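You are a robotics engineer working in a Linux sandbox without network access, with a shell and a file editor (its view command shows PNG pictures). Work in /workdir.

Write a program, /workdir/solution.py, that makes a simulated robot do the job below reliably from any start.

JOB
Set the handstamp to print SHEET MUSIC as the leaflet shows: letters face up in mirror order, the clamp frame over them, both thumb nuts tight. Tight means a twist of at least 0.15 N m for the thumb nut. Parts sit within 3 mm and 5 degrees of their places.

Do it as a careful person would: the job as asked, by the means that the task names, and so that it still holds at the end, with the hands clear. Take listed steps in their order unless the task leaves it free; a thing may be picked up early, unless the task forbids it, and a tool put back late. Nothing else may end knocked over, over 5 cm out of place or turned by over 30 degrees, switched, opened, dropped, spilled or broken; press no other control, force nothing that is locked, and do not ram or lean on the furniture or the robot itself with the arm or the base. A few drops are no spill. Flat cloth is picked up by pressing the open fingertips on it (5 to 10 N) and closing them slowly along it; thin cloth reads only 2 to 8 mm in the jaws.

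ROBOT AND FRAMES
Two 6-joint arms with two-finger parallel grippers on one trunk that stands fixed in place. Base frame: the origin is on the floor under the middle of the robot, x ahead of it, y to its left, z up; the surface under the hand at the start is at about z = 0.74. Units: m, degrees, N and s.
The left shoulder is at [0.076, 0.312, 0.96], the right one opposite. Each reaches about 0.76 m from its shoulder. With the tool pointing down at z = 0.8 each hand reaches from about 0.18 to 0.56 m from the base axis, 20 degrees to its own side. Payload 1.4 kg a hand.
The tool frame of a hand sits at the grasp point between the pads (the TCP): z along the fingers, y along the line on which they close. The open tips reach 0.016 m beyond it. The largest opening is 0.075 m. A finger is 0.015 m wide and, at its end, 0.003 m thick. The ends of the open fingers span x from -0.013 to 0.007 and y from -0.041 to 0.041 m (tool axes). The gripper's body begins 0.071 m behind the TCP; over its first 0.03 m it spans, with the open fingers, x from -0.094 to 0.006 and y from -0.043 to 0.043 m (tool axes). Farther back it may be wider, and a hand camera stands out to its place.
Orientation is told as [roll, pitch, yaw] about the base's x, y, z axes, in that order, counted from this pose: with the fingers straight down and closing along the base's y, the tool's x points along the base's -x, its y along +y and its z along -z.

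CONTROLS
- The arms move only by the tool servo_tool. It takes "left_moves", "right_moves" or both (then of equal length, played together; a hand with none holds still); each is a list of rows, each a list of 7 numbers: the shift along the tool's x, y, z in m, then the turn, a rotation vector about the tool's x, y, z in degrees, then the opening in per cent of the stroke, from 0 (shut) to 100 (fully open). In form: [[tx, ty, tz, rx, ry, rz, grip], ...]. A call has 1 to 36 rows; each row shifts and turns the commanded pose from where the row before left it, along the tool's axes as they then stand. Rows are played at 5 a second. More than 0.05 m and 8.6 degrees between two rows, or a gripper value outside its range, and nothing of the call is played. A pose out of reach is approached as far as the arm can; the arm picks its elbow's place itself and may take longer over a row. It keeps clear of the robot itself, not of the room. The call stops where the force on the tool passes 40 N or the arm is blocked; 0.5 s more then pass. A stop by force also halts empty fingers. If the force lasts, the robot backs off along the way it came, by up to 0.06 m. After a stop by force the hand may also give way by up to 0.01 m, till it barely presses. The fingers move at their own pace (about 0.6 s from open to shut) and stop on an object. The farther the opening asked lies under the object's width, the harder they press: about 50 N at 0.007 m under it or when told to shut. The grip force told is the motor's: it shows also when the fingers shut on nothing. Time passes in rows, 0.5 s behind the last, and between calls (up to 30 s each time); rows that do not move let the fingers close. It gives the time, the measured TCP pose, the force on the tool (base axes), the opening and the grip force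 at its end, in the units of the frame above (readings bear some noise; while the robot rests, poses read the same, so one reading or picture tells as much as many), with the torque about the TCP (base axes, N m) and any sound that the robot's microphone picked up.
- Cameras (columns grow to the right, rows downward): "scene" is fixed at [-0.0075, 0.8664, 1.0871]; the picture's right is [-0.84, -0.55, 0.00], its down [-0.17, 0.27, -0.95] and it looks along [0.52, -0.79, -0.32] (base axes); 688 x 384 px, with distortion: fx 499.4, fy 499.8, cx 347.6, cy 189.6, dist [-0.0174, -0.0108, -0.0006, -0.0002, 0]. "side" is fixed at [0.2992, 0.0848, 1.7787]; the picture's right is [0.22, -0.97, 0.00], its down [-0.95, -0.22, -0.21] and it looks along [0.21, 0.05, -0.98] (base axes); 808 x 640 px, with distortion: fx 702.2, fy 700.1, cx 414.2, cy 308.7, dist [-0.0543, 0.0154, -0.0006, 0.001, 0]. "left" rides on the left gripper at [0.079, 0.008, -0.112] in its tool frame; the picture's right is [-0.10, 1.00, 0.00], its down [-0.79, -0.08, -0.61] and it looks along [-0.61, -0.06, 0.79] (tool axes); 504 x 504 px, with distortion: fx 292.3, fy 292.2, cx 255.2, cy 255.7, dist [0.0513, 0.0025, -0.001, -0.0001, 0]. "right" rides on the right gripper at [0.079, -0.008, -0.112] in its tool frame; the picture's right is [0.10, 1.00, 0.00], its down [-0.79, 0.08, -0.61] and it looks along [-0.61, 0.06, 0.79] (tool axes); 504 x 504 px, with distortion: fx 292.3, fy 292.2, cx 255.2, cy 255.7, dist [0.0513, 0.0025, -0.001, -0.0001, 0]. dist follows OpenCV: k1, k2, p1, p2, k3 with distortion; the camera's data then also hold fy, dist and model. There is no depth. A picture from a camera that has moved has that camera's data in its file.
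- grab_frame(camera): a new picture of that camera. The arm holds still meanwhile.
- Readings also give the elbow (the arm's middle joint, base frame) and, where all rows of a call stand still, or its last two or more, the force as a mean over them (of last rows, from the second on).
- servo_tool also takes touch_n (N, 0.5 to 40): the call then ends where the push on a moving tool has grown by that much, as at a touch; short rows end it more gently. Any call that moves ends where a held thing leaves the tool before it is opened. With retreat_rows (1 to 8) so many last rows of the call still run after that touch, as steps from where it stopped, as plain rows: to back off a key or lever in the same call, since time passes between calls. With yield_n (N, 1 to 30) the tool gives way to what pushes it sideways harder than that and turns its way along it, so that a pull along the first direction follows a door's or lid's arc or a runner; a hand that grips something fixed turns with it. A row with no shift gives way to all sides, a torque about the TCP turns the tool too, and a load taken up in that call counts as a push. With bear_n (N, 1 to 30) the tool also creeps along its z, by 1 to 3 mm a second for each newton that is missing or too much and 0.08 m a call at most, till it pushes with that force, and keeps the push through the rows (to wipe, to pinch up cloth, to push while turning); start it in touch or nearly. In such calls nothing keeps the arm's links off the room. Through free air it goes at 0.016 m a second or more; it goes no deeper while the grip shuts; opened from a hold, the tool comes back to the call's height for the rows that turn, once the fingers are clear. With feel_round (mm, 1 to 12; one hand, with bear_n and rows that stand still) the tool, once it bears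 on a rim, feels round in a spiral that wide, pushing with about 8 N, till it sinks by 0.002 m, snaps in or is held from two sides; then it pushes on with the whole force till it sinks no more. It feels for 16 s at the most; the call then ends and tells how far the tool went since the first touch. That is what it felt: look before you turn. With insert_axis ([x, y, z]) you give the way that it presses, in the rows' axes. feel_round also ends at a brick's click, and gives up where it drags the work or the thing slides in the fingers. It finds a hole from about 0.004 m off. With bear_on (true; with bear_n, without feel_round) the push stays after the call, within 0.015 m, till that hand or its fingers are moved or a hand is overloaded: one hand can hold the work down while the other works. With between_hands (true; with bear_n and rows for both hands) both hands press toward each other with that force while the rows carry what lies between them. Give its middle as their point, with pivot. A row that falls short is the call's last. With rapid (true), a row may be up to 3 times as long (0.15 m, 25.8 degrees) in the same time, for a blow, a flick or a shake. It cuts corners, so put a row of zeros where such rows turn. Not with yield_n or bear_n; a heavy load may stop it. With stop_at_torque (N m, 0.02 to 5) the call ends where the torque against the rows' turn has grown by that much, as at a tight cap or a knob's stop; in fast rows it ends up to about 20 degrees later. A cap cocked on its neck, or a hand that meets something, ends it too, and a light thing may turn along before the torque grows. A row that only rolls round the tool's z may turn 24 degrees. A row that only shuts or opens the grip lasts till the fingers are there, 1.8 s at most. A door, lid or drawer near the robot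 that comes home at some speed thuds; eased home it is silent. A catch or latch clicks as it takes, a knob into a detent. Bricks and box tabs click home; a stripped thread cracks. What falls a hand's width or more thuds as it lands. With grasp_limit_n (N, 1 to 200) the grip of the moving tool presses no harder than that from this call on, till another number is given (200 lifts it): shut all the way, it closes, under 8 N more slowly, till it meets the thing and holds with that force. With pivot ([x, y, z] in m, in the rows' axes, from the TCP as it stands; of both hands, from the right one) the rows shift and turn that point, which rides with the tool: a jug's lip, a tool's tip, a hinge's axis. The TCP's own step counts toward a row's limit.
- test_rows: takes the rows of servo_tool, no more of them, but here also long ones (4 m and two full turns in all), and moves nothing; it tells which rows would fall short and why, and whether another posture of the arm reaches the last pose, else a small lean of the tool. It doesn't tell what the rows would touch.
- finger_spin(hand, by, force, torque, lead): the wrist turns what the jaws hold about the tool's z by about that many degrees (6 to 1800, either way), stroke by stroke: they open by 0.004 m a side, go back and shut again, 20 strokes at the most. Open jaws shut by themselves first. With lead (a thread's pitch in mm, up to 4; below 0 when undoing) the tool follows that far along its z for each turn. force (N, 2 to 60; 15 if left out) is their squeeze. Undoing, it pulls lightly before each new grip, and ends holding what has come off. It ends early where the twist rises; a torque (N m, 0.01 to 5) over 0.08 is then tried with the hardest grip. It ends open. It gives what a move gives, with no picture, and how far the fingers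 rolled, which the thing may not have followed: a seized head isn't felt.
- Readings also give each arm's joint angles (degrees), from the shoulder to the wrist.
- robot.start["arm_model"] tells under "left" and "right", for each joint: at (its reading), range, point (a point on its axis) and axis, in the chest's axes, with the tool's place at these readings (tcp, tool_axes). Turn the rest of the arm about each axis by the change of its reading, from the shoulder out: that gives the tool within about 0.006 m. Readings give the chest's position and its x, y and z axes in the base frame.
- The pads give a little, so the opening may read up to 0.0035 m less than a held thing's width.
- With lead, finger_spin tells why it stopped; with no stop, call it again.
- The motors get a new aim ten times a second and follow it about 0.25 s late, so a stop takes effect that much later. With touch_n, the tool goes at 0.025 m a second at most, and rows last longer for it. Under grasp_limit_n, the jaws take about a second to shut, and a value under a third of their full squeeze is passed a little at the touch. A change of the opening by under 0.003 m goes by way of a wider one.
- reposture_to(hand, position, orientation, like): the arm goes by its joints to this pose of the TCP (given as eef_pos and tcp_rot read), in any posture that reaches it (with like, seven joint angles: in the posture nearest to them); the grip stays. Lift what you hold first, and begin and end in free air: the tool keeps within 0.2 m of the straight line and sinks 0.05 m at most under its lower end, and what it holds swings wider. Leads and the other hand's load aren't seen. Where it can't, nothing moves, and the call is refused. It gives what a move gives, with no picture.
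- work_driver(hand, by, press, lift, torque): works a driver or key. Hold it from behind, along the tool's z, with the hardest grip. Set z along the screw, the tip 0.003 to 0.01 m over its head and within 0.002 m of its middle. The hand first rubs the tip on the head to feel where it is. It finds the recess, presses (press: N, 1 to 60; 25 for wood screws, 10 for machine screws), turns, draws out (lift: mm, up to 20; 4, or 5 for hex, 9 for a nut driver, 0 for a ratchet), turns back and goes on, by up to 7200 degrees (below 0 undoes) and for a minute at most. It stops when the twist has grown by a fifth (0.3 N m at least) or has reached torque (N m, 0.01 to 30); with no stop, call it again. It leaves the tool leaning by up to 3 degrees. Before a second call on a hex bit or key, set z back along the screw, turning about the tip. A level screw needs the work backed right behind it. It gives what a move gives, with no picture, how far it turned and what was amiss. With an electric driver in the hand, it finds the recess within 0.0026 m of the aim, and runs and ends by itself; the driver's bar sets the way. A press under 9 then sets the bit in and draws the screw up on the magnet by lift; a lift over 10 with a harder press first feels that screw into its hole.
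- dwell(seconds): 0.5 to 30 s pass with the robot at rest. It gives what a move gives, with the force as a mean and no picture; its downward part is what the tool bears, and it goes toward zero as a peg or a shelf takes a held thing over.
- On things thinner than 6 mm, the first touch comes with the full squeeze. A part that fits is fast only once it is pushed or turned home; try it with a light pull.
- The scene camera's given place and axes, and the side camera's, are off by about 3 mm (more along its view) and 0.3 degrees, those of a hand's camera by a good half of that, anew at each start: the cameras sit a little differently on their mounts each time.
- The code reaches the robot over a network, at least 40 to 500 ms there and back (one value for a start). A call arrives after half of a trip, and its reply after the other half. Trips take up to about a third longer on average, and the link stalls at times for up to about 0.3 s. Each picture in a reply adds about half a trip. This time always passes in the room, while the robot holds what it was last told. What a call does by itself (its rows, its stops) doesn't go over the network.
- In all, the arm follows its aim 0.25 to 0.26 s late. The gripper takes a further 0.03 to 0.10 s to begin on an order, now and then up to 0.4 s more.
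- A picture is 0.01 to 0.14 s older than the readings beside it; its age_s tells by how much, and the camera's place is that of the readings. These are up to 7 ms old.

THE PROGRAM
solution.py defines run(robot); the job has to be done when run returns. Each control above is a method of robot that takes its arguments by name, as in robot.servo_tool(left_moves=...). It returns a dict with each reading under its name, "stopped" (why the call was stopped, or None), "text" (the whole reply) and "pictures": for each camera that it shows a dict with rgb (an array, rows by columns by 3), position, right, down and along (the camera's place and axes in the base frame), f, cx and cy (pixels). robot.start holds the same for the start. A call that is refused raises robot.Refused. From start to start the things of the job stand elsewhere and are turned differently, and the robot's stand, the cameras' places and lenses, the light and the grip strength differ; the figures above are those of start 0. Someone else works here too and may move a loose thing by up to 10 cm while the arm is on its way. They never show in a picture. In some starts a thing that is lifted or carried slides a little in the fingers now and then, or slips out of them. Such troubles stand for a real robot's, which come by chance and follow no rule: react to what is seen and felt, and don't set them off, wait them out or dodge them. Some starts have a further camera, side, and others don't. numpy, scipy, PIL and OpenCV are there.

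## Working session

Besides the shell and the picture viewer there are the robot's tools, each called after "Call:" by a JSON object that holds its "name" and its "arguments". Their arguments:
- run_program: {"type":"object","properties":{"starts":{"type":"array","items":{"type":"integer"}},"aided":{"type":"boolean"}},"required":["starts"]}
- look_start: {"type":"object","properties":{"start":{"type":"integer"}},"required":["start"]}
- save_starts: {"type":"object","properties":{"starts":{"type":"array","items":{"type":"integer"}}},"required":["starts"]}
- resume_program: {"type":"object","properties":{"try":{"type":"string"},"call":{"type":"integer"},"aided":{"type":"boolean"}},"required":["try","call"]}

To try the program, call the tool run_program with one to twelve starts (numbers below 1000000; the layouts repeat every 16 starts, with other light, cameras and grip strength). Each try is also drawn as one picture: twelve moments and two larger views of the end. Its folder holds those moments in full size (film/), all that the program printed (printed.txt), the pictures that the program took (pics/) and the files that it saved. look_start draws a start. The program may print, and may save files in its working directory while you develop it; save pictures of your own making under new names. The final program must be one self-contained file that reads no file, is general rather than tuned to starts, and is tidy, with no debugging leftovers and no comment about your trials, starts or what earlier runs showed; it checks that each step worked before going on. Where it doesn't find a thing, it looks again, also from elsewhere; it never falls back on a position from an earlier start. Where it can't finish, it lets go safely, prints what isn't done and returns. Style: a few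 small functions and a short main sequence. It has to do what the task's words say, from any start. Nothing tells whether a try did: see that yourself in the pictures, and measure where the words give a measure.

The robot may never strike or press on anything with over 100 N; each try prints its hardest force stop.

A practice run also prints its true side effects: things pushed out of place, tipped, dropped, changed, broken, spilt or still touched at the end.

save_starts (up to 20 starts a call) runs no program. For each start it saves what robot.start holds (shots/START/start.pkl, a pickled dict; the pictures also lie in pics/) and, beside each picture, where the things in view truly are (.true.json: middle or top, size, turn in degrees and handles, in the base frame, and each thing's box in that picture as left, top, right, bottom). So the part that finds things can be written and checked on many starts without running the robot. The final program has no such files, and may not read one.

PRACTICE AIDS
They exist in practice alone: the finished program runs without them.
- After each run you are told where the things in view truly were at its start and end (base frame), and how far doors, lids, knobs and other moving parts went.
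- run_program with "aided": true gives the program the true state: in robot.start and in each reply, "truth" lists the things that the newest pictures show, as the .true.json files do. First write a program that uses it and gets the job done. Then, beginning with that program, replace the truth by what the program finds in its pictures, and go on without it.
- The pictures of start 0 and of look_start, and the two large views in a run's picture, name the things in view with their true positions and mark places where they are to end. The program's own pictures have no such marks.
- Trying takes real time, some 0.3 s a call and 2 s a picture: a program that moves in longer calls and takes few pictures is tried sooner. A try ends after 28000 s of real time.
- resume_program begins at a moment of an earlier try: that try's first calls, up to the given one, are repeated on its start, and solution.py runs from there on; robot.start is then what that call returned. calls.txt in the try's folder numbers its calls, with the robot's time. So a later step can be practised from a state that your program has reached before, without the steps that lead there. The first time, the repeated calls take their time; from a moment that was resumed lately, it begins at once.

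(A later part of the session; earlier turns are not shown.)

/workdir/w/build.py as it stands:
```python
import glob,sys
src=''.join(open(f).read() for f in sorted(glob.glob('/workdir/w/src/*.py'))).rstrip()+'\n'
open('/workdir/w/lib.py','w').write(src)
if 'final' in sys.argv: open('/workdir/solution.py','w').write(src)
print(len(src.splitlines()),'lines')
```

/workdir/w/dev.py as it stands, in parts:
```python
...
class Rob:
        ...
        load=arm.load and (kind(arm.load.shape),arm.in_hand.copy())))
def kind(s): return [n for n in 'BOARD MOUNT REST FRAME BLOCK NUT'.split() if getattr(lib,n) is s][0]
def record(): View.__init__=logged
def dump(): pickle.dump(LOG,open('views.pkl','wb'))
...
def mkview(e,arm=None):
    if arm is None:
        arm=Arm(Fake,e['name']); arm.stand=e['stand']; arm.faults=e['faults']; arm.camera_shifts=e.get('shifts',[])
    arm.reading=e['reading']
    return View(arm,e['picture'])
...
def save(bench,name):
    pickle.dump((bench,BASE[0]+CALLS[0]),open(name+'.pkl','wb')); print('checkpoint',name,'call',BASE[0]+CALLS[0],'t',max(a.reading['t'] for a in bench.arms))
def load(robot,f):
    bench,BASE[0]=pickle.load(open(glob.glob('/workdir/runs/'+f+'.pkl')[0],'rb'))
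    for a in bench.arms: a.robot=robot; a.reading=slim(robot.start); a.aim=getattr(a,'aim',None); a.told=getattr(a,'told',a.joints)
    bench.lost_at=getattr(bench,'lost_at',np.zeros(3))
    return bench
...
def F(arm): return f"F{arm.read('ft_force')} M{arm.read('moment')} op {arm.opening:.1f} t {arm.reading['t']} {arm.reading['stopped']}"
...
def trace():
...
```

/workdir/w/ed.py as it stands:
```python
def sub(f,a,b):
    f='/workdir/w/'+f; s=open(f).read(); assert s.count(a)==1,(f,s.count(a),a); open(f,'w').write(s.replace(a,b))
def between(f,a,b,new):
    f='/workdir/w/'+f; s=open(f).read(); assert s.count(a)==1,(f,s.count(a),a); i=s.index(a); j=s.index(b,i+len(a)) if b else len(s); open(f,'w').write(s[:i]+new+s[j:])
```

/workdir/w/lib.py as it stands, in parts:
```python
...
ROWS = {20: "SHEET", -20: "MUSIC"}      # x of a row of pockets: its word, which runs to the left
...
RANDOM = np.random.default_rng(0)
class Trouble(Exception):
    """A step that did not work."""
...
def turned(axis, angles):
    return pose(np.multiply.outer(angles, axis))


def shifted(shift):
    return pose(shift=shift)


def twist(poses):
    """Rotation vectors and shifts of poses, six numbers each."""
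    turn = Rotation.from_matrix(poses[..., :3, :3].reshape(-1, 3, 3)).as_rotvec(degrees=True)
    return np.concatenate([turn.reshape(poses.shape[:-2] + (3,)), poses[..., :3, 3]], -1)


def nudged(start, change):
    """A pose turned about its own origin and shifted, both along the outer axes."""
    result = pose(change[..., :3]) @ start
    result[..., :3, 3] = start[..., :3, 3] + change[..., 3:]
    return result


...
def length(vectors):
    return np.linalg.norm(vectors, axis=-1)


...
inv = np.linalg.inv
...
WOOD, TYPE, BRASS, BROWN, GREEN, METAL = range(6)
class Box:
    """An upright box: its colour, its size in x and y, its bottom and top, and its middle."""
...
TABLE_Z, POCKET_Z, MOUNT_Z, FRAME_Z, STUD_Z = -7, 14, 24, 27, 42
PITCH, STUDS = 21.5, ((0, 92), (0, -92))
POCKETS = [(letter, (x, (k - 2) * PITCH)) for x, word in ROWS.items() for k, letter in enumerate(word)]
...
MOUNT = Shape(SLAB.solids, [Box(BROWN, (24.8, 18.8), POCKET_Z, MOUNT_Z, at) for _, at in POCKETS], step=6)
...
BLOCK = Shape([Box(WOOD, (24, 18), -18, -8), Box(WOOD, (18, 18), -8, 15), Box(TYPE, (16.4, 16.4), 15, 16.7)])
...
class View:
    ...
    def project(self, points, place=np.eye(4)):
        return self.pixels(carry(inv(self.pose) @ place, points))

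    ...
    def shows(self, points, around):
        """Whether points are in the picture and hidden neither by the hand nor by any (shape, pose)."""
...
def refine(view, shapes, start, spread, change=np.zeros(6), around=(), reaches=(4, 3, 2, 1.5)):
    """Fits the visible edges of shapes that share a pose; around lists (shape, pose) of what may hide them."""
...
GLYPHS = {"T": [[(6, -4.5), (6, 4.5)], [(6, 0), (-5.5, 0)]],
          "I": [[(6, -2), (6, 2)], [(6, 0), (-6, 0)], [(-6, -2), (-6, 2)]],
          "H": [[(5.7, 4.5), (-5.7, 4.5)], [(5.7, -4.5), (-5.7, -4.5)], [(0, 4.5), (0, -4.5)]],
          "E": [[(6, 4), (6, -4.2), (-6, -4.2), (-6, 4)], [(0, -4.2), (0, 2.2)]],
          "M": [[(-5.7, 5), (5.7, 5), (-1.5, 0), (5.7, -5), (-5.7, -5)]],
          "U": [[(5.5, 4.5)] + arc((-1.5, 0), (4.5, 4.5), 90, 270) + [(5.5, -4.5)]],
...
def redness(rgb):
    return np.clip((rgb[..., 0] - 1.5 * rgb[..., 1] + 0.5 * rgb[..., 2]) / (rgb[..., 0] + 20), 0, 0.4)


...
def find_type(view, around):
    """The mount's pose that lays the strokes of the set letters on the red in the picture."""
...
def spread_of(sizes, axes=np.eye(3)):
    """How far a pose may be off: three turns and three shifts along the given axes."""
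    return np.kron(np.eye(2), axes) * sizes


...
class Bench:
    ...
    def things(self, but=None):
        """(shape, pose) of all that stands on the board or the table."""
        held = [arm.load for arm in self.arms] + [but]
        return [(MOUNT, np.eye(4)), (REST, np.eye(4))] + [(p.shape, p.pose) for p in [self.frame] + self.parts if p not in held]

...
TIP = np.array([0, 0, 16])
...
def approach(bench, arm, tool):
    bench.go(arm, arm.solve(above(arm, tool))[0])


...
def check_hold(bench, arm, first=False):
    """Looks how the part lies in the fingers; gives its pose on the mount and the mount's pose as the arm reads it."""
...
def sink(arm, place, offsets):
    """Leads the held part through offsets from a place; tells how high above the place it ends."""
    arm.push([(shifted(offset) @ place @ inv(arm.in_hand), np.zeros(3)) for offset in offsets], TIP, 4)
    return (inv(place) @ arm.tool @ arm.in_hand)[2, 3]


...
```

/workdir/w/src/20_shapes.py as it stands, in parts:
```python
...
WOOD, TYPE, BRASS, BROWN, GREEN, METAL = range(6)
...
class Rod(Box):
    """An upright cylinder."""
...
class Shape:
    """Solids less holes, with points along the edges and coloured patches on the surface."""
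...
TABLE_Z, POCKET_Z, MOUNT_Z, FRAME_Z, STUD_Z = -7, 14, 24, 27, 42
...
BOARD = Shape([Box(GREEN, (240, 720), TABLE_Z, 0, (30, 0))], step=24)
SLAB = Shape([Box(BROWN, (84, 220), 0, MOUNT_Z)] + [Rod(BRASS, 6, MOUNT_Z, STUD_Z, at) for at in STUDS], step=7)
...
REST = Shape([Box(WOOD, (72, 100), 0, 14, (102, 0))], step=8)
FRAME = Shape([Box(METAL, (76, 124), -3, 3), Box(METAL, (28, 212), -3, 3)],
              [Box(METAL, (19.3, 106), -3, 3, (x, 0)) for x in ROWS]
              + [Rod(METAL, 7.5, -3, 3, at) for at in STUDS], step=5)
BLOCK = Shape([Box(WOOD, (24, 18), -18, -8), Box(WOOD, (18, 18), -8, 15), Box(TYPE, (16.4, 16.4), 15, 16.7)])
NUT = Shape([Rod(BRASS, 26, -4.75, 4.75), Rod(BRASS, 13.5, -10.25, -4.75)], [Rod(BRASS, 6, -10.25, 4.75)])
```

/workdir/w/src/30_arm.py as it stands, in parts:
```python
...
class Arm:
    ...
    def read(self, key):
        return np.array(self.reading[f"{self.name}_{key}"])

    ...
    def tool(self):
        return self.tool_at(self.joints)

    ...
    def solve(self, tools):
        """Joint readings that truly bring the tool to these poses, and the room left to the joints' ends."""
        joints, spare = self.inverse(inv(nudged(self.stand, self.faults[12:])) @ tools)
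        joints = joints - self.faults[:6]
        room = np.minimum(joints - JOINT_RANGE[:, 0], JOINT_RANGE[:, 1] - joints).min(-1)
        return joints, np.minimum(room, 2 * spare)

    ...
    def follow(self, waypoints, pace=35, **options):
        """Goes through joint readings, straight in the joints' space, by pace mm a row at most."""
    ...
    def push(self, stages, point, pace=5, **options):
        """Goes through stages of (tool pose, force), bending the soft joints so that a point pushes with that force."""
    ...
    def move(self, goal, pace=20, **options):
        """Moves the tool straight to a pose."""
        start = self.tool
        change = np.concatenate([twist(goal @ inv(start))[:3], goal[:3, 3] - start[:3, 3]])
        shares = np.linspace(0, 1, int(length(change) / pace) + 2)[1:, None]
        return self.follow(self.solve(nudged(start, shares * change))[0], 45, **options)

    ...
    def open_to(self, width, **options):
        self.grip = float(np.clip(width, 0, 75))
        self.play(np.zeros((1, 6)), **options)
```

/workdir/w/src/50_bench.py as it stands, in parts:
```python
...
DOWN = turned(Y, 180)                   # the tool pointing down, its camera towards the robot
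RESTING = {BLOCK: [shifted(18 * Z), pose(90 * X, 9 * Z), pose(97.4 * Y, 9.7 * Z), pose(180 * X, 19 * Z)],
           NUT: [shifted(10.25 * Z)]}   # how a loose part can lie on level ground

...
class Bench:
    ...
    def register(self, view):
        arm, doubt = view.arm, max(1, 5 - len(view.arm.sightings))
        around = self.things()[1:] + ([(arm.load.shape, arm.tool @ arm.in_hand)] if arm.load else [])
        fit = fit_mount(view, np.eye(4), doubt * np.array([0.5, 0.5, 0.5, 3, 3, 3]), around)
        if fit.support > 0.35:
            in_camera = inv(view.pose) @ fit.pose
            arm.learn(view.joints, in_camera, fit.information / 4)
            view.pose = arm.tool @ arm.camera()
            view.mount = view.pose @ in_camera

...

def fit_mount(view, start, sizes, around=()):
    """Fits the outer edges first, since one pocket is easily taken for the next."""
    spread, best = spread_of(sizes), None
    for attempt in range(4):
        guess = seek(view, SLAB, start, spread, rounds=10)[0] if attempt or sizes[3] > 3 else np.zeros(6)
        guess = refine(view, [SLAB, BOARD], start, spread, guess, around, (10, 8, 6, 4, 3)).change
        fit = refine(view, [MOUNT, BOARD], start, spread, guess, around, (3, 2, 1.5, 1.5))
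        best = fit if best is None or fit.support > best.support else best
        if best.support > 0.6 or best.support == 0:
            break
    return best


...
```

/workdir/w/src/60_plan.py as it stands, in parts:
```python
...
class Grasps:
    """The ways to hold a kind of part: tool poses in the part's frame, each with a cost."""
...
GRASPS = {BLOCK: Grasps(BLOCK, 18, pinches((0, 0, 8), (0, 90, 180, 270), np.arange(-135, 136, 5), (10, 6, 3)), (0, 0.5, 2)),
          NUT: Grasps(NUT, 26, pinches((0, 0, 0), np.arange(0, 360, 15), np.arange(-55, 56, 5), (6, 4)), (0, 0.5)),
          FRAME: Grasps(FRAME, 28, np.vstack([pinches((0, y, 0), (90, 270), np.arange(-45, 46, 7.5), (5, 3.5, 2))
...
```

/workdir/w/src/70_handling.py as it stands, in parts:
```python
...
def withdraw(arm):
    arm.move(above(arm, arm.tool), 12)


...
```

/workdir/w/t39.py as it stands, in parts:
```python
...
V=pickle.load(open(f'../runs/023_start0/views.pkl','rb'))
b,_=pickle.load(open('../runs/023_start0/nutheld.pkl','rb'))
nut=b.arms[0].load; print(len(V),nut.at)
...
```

View /workdir/w/a.png

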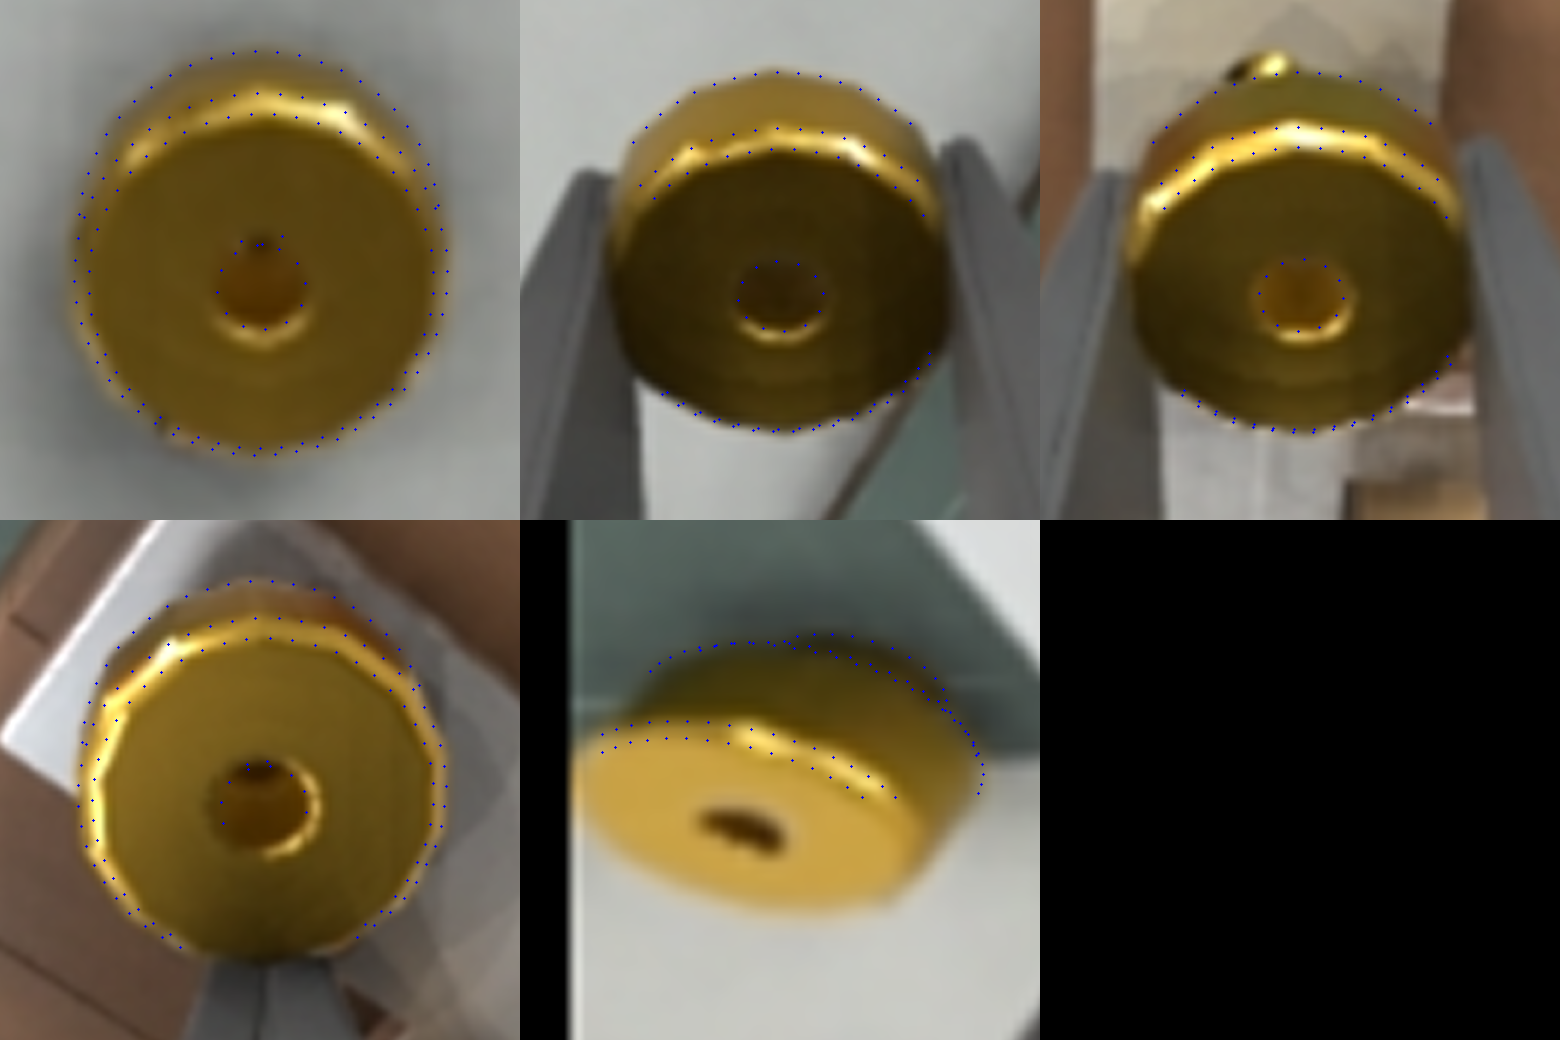

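```bash
cd /workdir/w; python3 - <<'E'
from ed import *
sub('src/20_shapes.py','''NUT = Shape([Rod(BRASS, 26, -4.75, 4.75), Rod(BRASS, 13.5, -10.25, -4.75)], [Rod(BRASS, 6, -10.25, 4.75)])''',
'''NUT = Shape([Rod(BRASS, 25.5, -4, 4), Rod(BRASS, 23.5, -5, 5), Rod(BRASS, 13.5, -10, -5)], [Rod(BRASS, 6, -10, 5)])''')
sub('src/50_bench.py','NUT: [shifted(10.25 * Z)]}   #','NUT: [shifted(10 * Z)]}      #')
sub('src/60_plan.py','Grasps(NUT, 26,','Grasps(NUT, 25.5,')
E
python3 build.py; cd ..; cat > solution.py <<'E'
import sys; sys.path.insert(0,'/workdir/w')
from dev import *
def run(robot):
    robot=Rob(robot); record(); trace()
    b=load(robot,'023_start0/nutheld'); arm=b.arms[0]
    try:
        arm.in_hand=shifted(arm.in_hand[:3,3]-3*Z)@inv(DOWN)
        place=shifted((0,92,52))
        approach(b,arm,place@inv(arm.in_hand))
        for trial in range(4):
            arm.move(shifted(18*Z)@place@inv(arm.in_hand),10)
            P,mount=check_hold(b,arm,trial==0); print('hover',twist(P),twist(mount),twist(DOWN@arm.in_hand))
            goal=mount@place
            felt=lambda: twist(inv(goal)@arm.tool@arm.in_hand)[3:]
            sink(arm,goal,[(0,0,8),(0,0,3),(0,0,-2),(0,0,-7)]); print(' down',felt(),F(arm))
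            print(' seen',twist(inv(place)@check_hold(b,arm)[0]))
            for x,y in [(3,0),(-3,0),(0,3),(0,-3),(6,0),(-6,0),(0,6),(0,-6),(0,0)]:
                sink(arm,goal,[(x,y,-7)]); print('   ',x,y,felt())
            print(' seen',twist(inv(place)@check_hold(b,arm)[0]))
    finally: dump()
E
```

```text
1305 lines
```

Call:
{"name": "resume_program", "arguments": {"try": "runs/023_start0", "call": 392}}

```text
start 0: the program ran to its end; ended at 842 s after 57 calls; force stops 0; side effects: stamp nut is still touched; picture: runs/027_start0/film.png
truly, at the start (base frame, m): letter s block middle [0.512, -0.151, 0.765], turned 113.0 degrees; letter h block middle [0.585, 0.402, 0.765], turned 119.0 degrees; letter e block middle [0.575, -0.025, 0.765], turned 79.0 degrees; letter e block middle [0.519, 0.431, 0.765], turned -180.0 degrees; letter t block middle [0.31, 0.15, 0.758], turned 62.0 degrees; letter m block middle [0.348, 0.508, 0.749], turned 7.0 degrees; letter u block middle [0.552, -0.196, 0.765], turned 3.0 degrees; letter s block middle [0.353, 0.251, 0.758], turned 176.0 degrees; letter i block middle [0.346, 0.425, 0.751], turned 83.0 degrees; letter c block middle [0.523, -0.113, 0.765], turned 100.0 degrees; clamp frame middle [0.587, 0.15, 0.764], turned -90.0 degrees; thumb nut middle [0.354, 0.047, 0.747], turned -29.0 degrees; thumb nut middle [0.623, 0.004, 0.754], turned 38.0 degrees; stamp mount middle [0.485, 0.15, 0.768], turned -90.0 degrees; stamp project board middle [0.515, 0.15, 0.743], turned -90.0 degrees
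truly, at the end (base frame, m): letter s block middle [0.463, 0.151, 0.779], turned -89.0 degrees; letter h block middle [0.503, 0.13, 0.779], turned 91.0 degrees; letter e block middle [0.503, 0.173, 0.779], turned -90.0 degrees; letter e block middle [0.503, 0.152, 0.779], turned -90.0 degrees; letter t block middle [0.503, 0.195, 0.779], turned -90.0 degrees; letter m block middle [0.464, 0.108, 0.779], turned -90.0 degrees; letter u block middle [0.463, 0.13, 0.779], turned -90.0 degrees; letter s block middle [0.503, 0.109, 0.779], turned 90.0 degrees; letter i block middle [0.463, 0.173, 0.779], turned 90.0 degrees; letter c block middle [0.463, 0.194, 0.779], turned -90.0 degrees; clamp frame middle [0.483, 0.152, 0.774], turned -90.0 degrees; thumb nut middle [0.489, 0.242, 0.797], turned 36.0 degrees; thumb nut middle [0.623, 0.004, 0.754], turned 38.0 degrees; stamp mount middle [0.483, 0.152, 0.768], turned -90.0 degrees; stamp project board middle [0.515, 0.15, 0.743], turned -90.0 degrees; frame rest middle [0.587, 0.15, 0.754], turned -90.0 degrees
truly, parts that move: closet door slides from 0 (shut) to 880 (open) mm: 880 at the start, 880 to 880 on the way, 880 at the end
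hover [-0.43  0.48  0.34  0.39 95.39 71.64] [ 0.23 -0.22  0.08 -1.33 -2.53 -1.26] [-0.21  0.11  0.   -0.51  0.02 -9.  ]
 down [ 0.26 -2.45 -0.74] F[ 4.  -0.8  5.4] M[0.02 0.02 0.  ] op 23.6 t 775.7 None
 seen [-0.17  0.94  0.22 -0.34 -3.32 -0.26]
    3 0 [ 0.6  -2.41 -0.29]
    -3 0 [ 0.04 -2.73  0.04]
    0 3 [ 0.52 -0.06 -0.54]
    0 -3 [ 0.12 -2.95 -0.68]
    6 0 [ 0.53 -1.14 -0.92]
    -6 0 [-0.12 -2.67 -0.43]
    0 6 [ 0.16  0.09 -0.71]
    0 -6 [-0.16 -3.61 -0.79]
    0 0 [ 0.43 -0.98 -0.82]
 seen [ 0.86  0.16  0.2  -0.67 -3.35  0.1 ]
hover [ 0.28 -0.14  0.46 -4.59 89.08 69.09] [ 0.01  0.15  0.25  4.29 -0.23 -3.61] [-0.16  0.27  0.   -0.79  0.1  -8.62]
 down [3.12 0.86 2.51] F[-0.3  1.   2.9] M[ 0.05 -0.05 -0.01] op 23.6 t 793.4 None
 seen [-0.44  0.46 -0.37  7.64  0.99  0.04]
    3 0 [2.75 0.84 3.35]
    -3 0 [ 2.34 -0.07  3.86]
    0 3 [2.39 1.43 3.13]
    0 -3 [ 2.1  -1.02  3.33]
    6 0 [2.85 1.36 3.2 ]
    -6 0 [ 2.18 -0.56  3.85]
    0 6 [2.58 2.99 3.48]
    0 -6 [ 2.15 -0.8   3.51]
    0 0 [2.85 1.94 3.7 ]
 seen [ 0.18  0.06 -0.32  7.46  1.81  0.72]
hover [-0.45 -0.79 -0.33  3.11 93.1  72.06] [ 0.08 -0.39  0.1  -0.47 -1.32 -0.64] [-0.32  0.97  0.   -1.07  0.06 -8.15]
 down [-0.03  0.17 -2.57] F[-3.8  0.8  1.6] M[ 0.06  0.04 -0.04] op 23.6 t 810.8 None
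 seen [-0.39 -0.34 -0.07  0.55  0.76 -2.71]
    3 0 [ 0.59  0.53 -4.74]
    -3 0 [-0.39  0.02 -5.18]
    0 3 [-0.65  2.25 -5.83]
    0 -3 [-1.09 -0.64 -6.23]
    6 0 [ 2.04  1.73 -6.21]
    -6 0 [-0.02  0.25 -4.58]
    0 6 [ 0.52  3.02 -5.55]
    0 -6 [ 0.66 -0.34 -5.84]
    0 0 [ 0.43  2.43 -5.83]
 seen [-0.2   0.66 -0.08  0.45  0.07 -6.08]
hover [-0.3   0.28 -0.43 -2.71 90.49 78.62] [ 0.42  0.19  0.42  3.81  2.67 -3.09] [-0.22  2.4   0.   -1.71  0.08 -7.47]
 down [-0.06  1.    2.79] F[ 8.6 -1.8  2.6] M[ 0.05  0.11 -0.05] op 23.7 t 829.5 None
 seen [-0.01 -1.37  0.13  2.5   0.78 -0.34]
    3 0 [0.77 0.83 1.38]
    -3 0 [ 0.42 -0.27  1.83]
    0 3 [0.77 1.7  1.65]
    0 -3 [ 0.42 -1.15  1.48]
    6 0 [1.25 0.42 1.22]
    -6 0 [ 0.51 -0.69  1.9 ]
    0 6 [1.09 2.2  1.37]
    0 -6 [ 0.56 -4.02  1.1 ]
    0 0 [ 1.2  -0.77  1.87]
 seen [-0.04 -0.07 -0.17  6.82 -1.46 -1.3 ]
```

```bash
cd /workdir/w
cat > t41.py <<'E'
from dev import *
V=pickle.load(open(f'../runs/027_start0/views.pkl','rb'))
b,_=pickle.load(open('../runs/023_start0/nutheld.pkl','rb'))
arm=b.arms[0]
SEATED=Shape([Box(METAL,(76,124),24,30),Box(METAL,(28,212),24,30)],[Box(METAL,(19.3,106),24,30,(x,0)) for x in ROWS]+[Rod(METAL,7.5,24,30,at) for at in STUDS],step=5)
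pts=np.array([(*point + at, POCKET_Z + 37) for letter, at in POCKETS for stroke in GLYPHS[letter] for a, c in zip(stroke, stroke[1:]) for point in np.linspace(a, c, int(length(np.subtract(a, c))) + 1)])
hand=V[2]['load'][1]
for k in range(len(V)):
    v=mkview(V[k],arm); P=arm.tool@hand
    P=refine(v,[NUT],P,spread_of([1,3,1,2,.5,2],arm.tool[:3,:3]),np.zeros(6),(),(3,2,1.5,1.5)).pose
    around=[t for t in b.things() if t[0] is BLOCK]+[(NUT,P)]
    sp=spread_of([.5,.5,.5,3,3,3])
    t0=time.time()
    a=refine(v,[MOUNT,SEATED],np.eye(4),sp,np.zeros(6),around,(8,6,4,3,2,1.5,1.5))
    L=find_type(v,[(NUT,P)])
    c=refine(v,[MOUNT,SEATED],L,spread_of([.3,.3,.5,1,1,1]),np.zeros(6),around,(3,2,1.5,1.5))
    red=cv2.GaussianBlur(redness(v.rgb),(0,0),1.2); p=pts[v.shows(pts,[(NUT,P)])]
    mean,sc=np.zeros(6),np.eye(6); S=spread_of([.01,.01,.7,1.5,1.5,1.5])
    for _ in range(8):
        tr=RANDOM.multivariate_normal(mean,sc,150); s=cv2.remap(red,v.project(p,nudged(L,tr@S.T)).astype(np.float32),None,cv2.INTER_LINEAR).mean(1)-.0005*(tr**2).sum(1)
        o=np.argsort(-s)[:15]; mean,sc=tr[o].mean(0),.8*np.cov(tr[o].T)+.2*sc
    M=nudged(L,S@mean)
    rel=lambda T:((inv(T)@P)[:3,3]-(0,92,52)).round(1)
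    print(k,'edges',rel(a.pose),'%.2f'%a.support,'| red',rel(L),'| red4',rel(M),twist(M)[[2,5]],'| red+edges',rel(c.pose),'%.2f'%c.support,len(p))
E
OMP_NUM_THREADS=1 python3 t41.py
```

```text
0 edges [ 1.   3.3 20.8] 0.56 | red [ 0.9  2.3 19. ] | red4 [ 0.5  2.9 20. ] [-0.01 -0.94] | red+edges [ 0.6  2.9 20.8] 0.51 322
1 edges [ 0.1 -3.1  0.6] 0.62 | red [ 0.6 -4.7 -1.5] | red4 [ 0.1 -3.8 -0.3] [ 0.06 -1.24] | red+edges [-0.1 -3.3  0.3] 0.53 301
2 edges [-0.1 -3.4  0.6] 0.59 | red [ 0.3 -4.9 -1.6] | red4 [ 0.2 -4.2 -0.7] [ 0.22 -0.89] | red+edges [-0.2 -3.5  0.3] 0.53 291
3 edges [ 1.9 -2.8 14.8] 0.55 | red [ 1.5 -3.3 13.3] | red4 [ 1.7 -3.2 13.6] [ 0.28 -0.29] | red+edges [ 1.7 -2.9 14.4] 0.50 318
4 edges [8.3 1.1 0.8] 0.58 | red [ 8.6 -0.3 -0.8] | red4 [8.1 0.3 0.2] [ 0.09 -1.07] | red+edges [8.2 0.9 0.7] 0.54 262
5 edges [8.3 1.9 1.1] 0.62 | red [ 8.2  0.5 -0.2] | red4 [8.1 1.1 0.6] [ 0.15 -0.82] | red+edges [8.  1.8 1.1] 0.56 249
6 edges [ 4.   1.2 20.5] 0.56 | red [ 3.8  0.5 19.2] | red4 [ 3.6  0.7 19.6] [ 0.03 -0.42] | red+edges [ 3.7  0.9 20.3] 0.51 318
7 edges [ 1.   0.9 -2.3] 0.61 | red [ 1.8 -0.4 -3.9] | red4 [ 0.9  0.4 -2.6] [-0.09 -1.29] | red+edges [ 0.9  0.8 -2.6] 0.55 284
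8 edges [ 0.8  0.3 -5.7] 0.60 | red [ 0.6 -0.5 -6.6] | red4 [ 1.  -0.4 -6.5] [ 0.31 -0.12] | red+edges [ 0.8  0.2 -6. ] 0.55 261
9 edges [ 4.2 -1.9 24.9] 0.54 | red [ 3.3 -2.5 23.4] | red4 [ 3.4 -1.8 24.6] [ 0.37 -1.14] | red+edges [ 3.8 -2.1 24.6] 0.51 321
10 edges [6.7 0.8 0.4] 0.58 | red [ 6.6 -0.6 -1.3] | red4 [6.4 0.4 0.1] [ 0.34 -1.35] | red+edges [6.6 0.6 0.1] 0.53 247
11 edges [ 7.  -1.6  0.3] 0.57 | red [ 6.7 -2.6 -1. ] | red4 [ 6.6 -1.8  0.2] [ 0.35 -1.14] | red+edges [ 6.9 -1.8  0.1] 0.53 260
```

```bash
cd /workdir/w; python3 - <<'E'
from ed import *
between('src/20_shapes.py','FRAME = Shape(','BLOCK = Shape(','''FRAME, CLAMP = (Shape([Box(METAL, size, z - 3, z + 3) for size in ((76, 124), (28, 212))],
                      [Box(METAL, (19.3, 106), z - 3, z + 3, (x, 0)) for x in ROWS]
                      + [Rod(METAL, 7.5, z - 3, z + 3, at) for at in STUDS], step=5)
                for z in (0, FRAME_Z))  # the frame about its own middle, and as it lies on the mount
''')
sub('src/40_vision.py','POCKET_Z + 37','POCKET_Z + 36')
sub('src/50_bench.py','''        around = self.things()[1:] + ([(arm.load.shape, arm.tool @ arm.in_hand)] if arm.load else [])
        fit = fit_mount(view, np.eye(4), doubt * np.array([0.5, 0.5, 0.5, 3, 3, 3]), around)
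''','''        around = self.things()[1:] + ([(arm.load.shape, arm.tool @ arm.in_hand)] if arm.load else [])
        fit = fit_mount(view, np.eye(4), doubt * np.array([0.5, 0.5, 0.5, 3, 3, 3]), around, CLAMP if self.frame.done else BOARD)
''')
sub('src/50_bench.py','def fit_mount(view, start, sizes, around=()):','def fit_mount(view, start, sizes, around=(), fellow=BOARD):')
sub('src/50_bench.py','[SLAB, BOARD]','[SLAB, fellow]')
sub('src/50_bench.py','[MOUNT, BOARD]','[MOUNT, fellow]')
sub('dev.py',"'BOARD MOUNT REST FRAME BLOCK NUT'","'BOARD MOUNT REST FRAME BLOCK NUT CLAMP'")
open('src/70_handling.py','a').write('''

def start_nut(bench, arm, place):
    """Touches the nut to the stud, looks how far off it is and tries anew, until it slides onto the stud's tip."""
    approach(bench, arm, place @ inv(arm.in_hand))
    arm.move(shifted(18 * Z) @ place @ inv(arm.in_hand), 10)
    for _ in range(10):
        seen, mount = check_hold(bench, arm)
        error = seen[:3, 3] - place[:3, 3]
        if length(error[:2]) < 2.5 and error[2] < -3.5:
            return mount
        if error[2] < 6:
            arm.move(shifted((6 - error[2]) * Z) @ arm.tool)
        arm.move(mount @ shifted(5 * Z) @ place @ inv(arm.in_hand), 10)
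        sink(arm, mount @ place, [(0, 0, 2), (0, 0, -3), (0, 0, -9)])
    withdraw(arm)
    raise Trouble("it did not go onto its stud")
''')
E
python3 build.py; cd ..; cat > solution.py <<'E'
import sys; sys.path.insert(0,'/workdir/w')
from dev import *
def run(robot):
    robot=Rob(robot); record(); trace()
    b=load(robot,'023_start0/nutheld'); arm=b.arms[0]
    ch=lib.check_hold
    def c2(*a,**k):
        r=ch(*a,**k); print('    seen',twist(r[0])-(0,0,0,0,92,52),'mount',twist(r[1])[2:]); return r
    lib.check_hold=c2
    try:
        arm.in_hand=shifted(arm.in_hand[:3,3]-3*Z)@inv(DOWN)
        mount=start_nut(b,arm,shifted((0,92,52)))
        save(b,'started')
        hand=arm.in_hand.copy(); hand[:3,:3]=inv(DOWN)[:3,:3]
        axis=(arm.tool@hand)[:3,3]; print(axis)
        at=lambda yaw,z: shifted((*axis[:2],z))@turned(Z,yaw)@inv(hand)
        z=axis[2]; yaw0=0
        for k in range(7):
            stop=arm.push([(at(y,z),(0,0,-2)) for y in np.linspace(yaw0,-80,int((yaw0+80)/20)+1)],TIP,20,stop_at_torque=0.2,grasp_limit_n=15)
            P=arm.tool@hand; e=twist(shifted(-axis)@P)
            print(k,'turn',e,F(arm),arm.read('grasp_force'))
            z=c2(b,arm); z=(z[1]@z[0])[2,3]
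            if stop: break
            arm.follow([arm.solve(at(-80,z))[0]])
            arm.open_to(44); yaw0=80
            arm.follow(arm.solve(np.array([at(y,z) for y in np.arange(-60,81,20)]))[0]); e=twist(shifted(-axis)@arm.tool@hand)
            arm.open_to(0); print('   back',e,arm.opening)
        save(b,'turned')
    finally: dump()
E
```

```text
1323 lines
```

Call:
{"name": "resume_program", "arguments": {"try": "runs/023_start0", "call": 392}}

```text
start 0: the program ran to its end; ended at 908 s after 60 calls; force stops 0; side effects: stamp nut is still touched; picture: runs/028_start0/film.png
truly, at the start (base frame, m): letter s block middle [0.512, -0.151, 0.765], turned 113.0 degrees; letter h block middle [0.585, 0.402, 0.765], turned 119.0 degrees; letter e block middle [0.575, -0.025, 0.765], turned 79.0 degrees; letter e block middle [0.519, 0.431, 0.765], turned -180.0 degrees; letter t block middle [0.31, 0.15, 0.758], turned 62.0 degrees; letter m block middle [0.348, 0.508, 0.749], turned 7.0 degrees; letter u block middle [0.552, -0.196, 0.765], turned 3.0 degrees; letter s block middle [0.353, 0.251, 0.758], turned 176.0 degrees; letter i block middle [0.346, 0.425, 0.751], turned 83.0 degrees; letter c block middle [0.523, -0.113, 0.765], turned 100.0 degrees; clamp frame middle [0.587, 0.15, 0.764], turned -90.0 degrees; thumb nut middle [0.354, 0.047, 0.747], turned -29.0 degrees; thumb nut middle [0.623, 0.004, 0.754], turned 38.0 degrees; stamp mount middle [0.485, 0.15, 0.768], turned -90.0 degrees; stamp project board middle [0.515, 0.15, 0.743], turned -90.0 degrees
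truly, at the end (base frame, m): letter s block middle [0.465, 0.149, 0.779], turned -90.0 degrees; letter h block middle [0.505, 0.128, 0.779], turned 90.0 degrees; letter e block middle [0.505, 0.171, 0.779], turned -90.0 degrees; letter e block middle [0.505, 0.149, 0.779], turned -91.0 degrees; letter t block middle [0.506, 0.192, 0.779], turned -90.0 degrees; letter m block middle [0.465, 0.106, 0.779], turned -91.0 degrees; letter u block middle [0.465, 0.128, 0.779], turned -91.0 degrees; letter s block middle [0.505, 0.106, 0.779], turned 89.0 degrees; letter i block middle [0.466, 0.171, 0.779], turned 90.0 degrees; letter c block middle [0.466, 0.192, 0.779], turned -90.0 degrees; clamp frame middle [0.485, 0.149, 0.774], turned -91.0 degrees; thumb nut middle [0.486, 0.241, 0.788], turned 87.0 degrees; thumb nut middle [0.623, 0.004, 0.754], turned 38.0 degrees; stamp mount middle [0.486, 0.149, 0.768], turned -91.0 degrees; stamp project board middle [0.515, 0.15, 0.743], turned -90.0 degrees; frame rest middle [0.587, 0.15, 0.754], turned -90.0 degrees
truly, parts that move: closet door slides from 0 (shut) to 880 (open) mm: 880 at the start, 880 to 880 on the way, 880 at the end
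    seen [ 0.01  1.09  0.09  1.46  1.79 20.68] mount [-0.06 -0.65 -2.58 -1.13]
    seen [-0.35  0.29 -0.1  -0.91 -2.2   0.69] mount [ 0.01 -0.25 -1.24 -2.53]
    seen [ 0.04 -0.64 -0.01  2.87 -1.39  0.65] mount [ 0.12  0.18 -0.05 -2.15]
    seen [-0.18 -1.26  0.06  4.42 -0.89  0.17] mount [ 0.14 -0.05 -0.15 -1.98]
    seen [-0.13  1.33  0.23  0.74  0.25 -5.53] mount [ 0.07  0.19 -0.55 -1.81]
checkpoint started call 410 t 791.6
[-0.07 91.53 45.03]
0 turn [ -0.43  -0.15 -79.79  -0.29  -1.97   0.08] F[10.1 -2.2 -0.7] M[-0.11  0.25  0.07] op 24.5 t 797.0 None 17.3
    seen [ -0.97   0.79 -79.47   0.7   -0.18  -7.23] mount [-0.32 -1.08 -2.3   0.29]
   back [ 0.28 -0.75 79.91  3.61  2.06  2.38] 25.3
1 turn [ -0.62  -0.95 -79.68   0.78  -2.94   1.9 ] F[ 5.5 -1.5  2.4] M[0.   0.09 0.1 ] op 25.2 t 813.9 None 10.2
    seen [ -0.83   0.75 -79.12   0.57   0.12  -7.31] mount [-0.56 -0.65 -1.5   0.09]
   back [-0.26 -0.96 79.62  3.7   0.66  1.72] 24.9
2 turn [ -0.28  -0.66 -79.78   0.7   -2.45   1.63] F[-7.   1.1  0.9] M[-0.01 -0.12  0.09] op 24.3 t 830.5 None 12.0
    seen [ -1.05   0.9  -79.17   0.76   0.07  -7.78] mount [-0.61 -0.82 -1.55 -0.23]
   back [-0.26 -0.79 79.72  3.08  1.95  2.02] 25.2
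3 turn [ -0.55  -0.47 -79.79   1.16  -1.95   1.41] F[ 1.7 -1.1  1.7] M[-0.03 -0.01  0.1 ] op 24.8 t 847.0 None 13.4
    seen [ -0.94   1.12 -79.44   0.36  -0.18  -8.71] mount [-0.34  0.18 -1.52 -0.33]
   back [ 0.05 -0.95 79.62  3.16  2.64  0.55] 25.2
4 turn [ -0.47  -0.53 -79.79   1.75  -1.33  -0.28] F[-5.2 -0.3  2. ] M[ 0.   -0.15  0.12] op 25.2 t 864.2 None 11.2
    seen [ -0.85   1.13 -79.33   0.8    0.53  -7.13] mount [-0.45 -0.13 -0.76 -1.77]
   back [-0.18 -1.03 79.83  3.59  1.61  1.05] 24.5
5 turn [ -0.76  -1.12 -79.57   2.26  -3.1    1.08] F[ 2.6 -0.4  0.7] M[-0.02 -0.15  0.07] op 24.2 t 881.0 None 12.1
    seen [ -1.19   1.26 -78.85   0.75   0.63  -7.79] mount [-0.71  0.17 -2.29 -1.59]
   back [-0.32 -0.87 79.74  3.87  1.7   1.85] 25.3
6 turn [  0.04  -0.75 -79.76   2.11  -1.66   0.69] F[ 6.7 -1.2  3. ] M[-0.01  0.1   0.08] op 25.2 t 897.7 None 10.1
    seen [ -0.5    1.26 -78.94   0.71   1.09  -7.26] mount [-0.8  -0.13 -2.3  -2.09]
   back [-0.32 -0.7  79.65  1.73  2.52  0.28] 24.8
checkpoint turned call 452 t 907.5
```

```bash
cd /workdir; ls w w/src; wc -l w/src/*; ls runs | tail -20
```

```text
w:
Cs.pkl
Cs0.pkl
Cs2.pkl
D.pkl
V0.pkl
Vs.pkl
__pycache__
a.png
b.png
build.py
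crop.py
dev.py
ed.py
edge0.py
ex.py
exp_seat.py
kin.py
lib.py
m.py
mont.py
scene0.png
scene1.png
side0.png
side1.png
side2.png
side3.png
src
summ.py
summ2.py
t1.py
t10.py
t11.py
t12.py
t13.py
t14.py
t15.py
t16.py
t17.py
t18.py
t19.py
t2.py
t20.py
t21.py
t22.py
t23.py
t24.py
t25.py
t26.py
t27.py
t28.py
t29.py
t3.py
t30.py
t31.py
t32.py
t33.py
t34.py
t35.py
t36.py
t37.py
t38.py
t39.py
t4.py
t40.py
t41.py
t5.py
t6.py
t7.py
t8.py
t9.py
vis0.py

w/src:
00_head.py
10_geometry.py
20_shapes.py
30_arm.py
40_vision.py
50_bench.py
60_plan.py
70_handling.py
80_job.py
   22 w/src/00_head.py
   66 w/src/10_geometry.py
  108 w/src/20_shapes.py
  152 w/src/30_arm.py
  218 w/src/40_vision.py
  327 w/src/50_bench.py
  187 w/src/60_plan.py
  206 w/src/70_handling.py
   39 w/src/80_job.py
 1325 total
011_start0
012_start0
013_start0
014_start0
015_start0
016_start0
017_start0
018_start0
019_start0
020_start0
021_start0
022_start0
022_start1
022_start6
023_start0
024_start0
025_start0
026_start0
027_start0
028_start0
```

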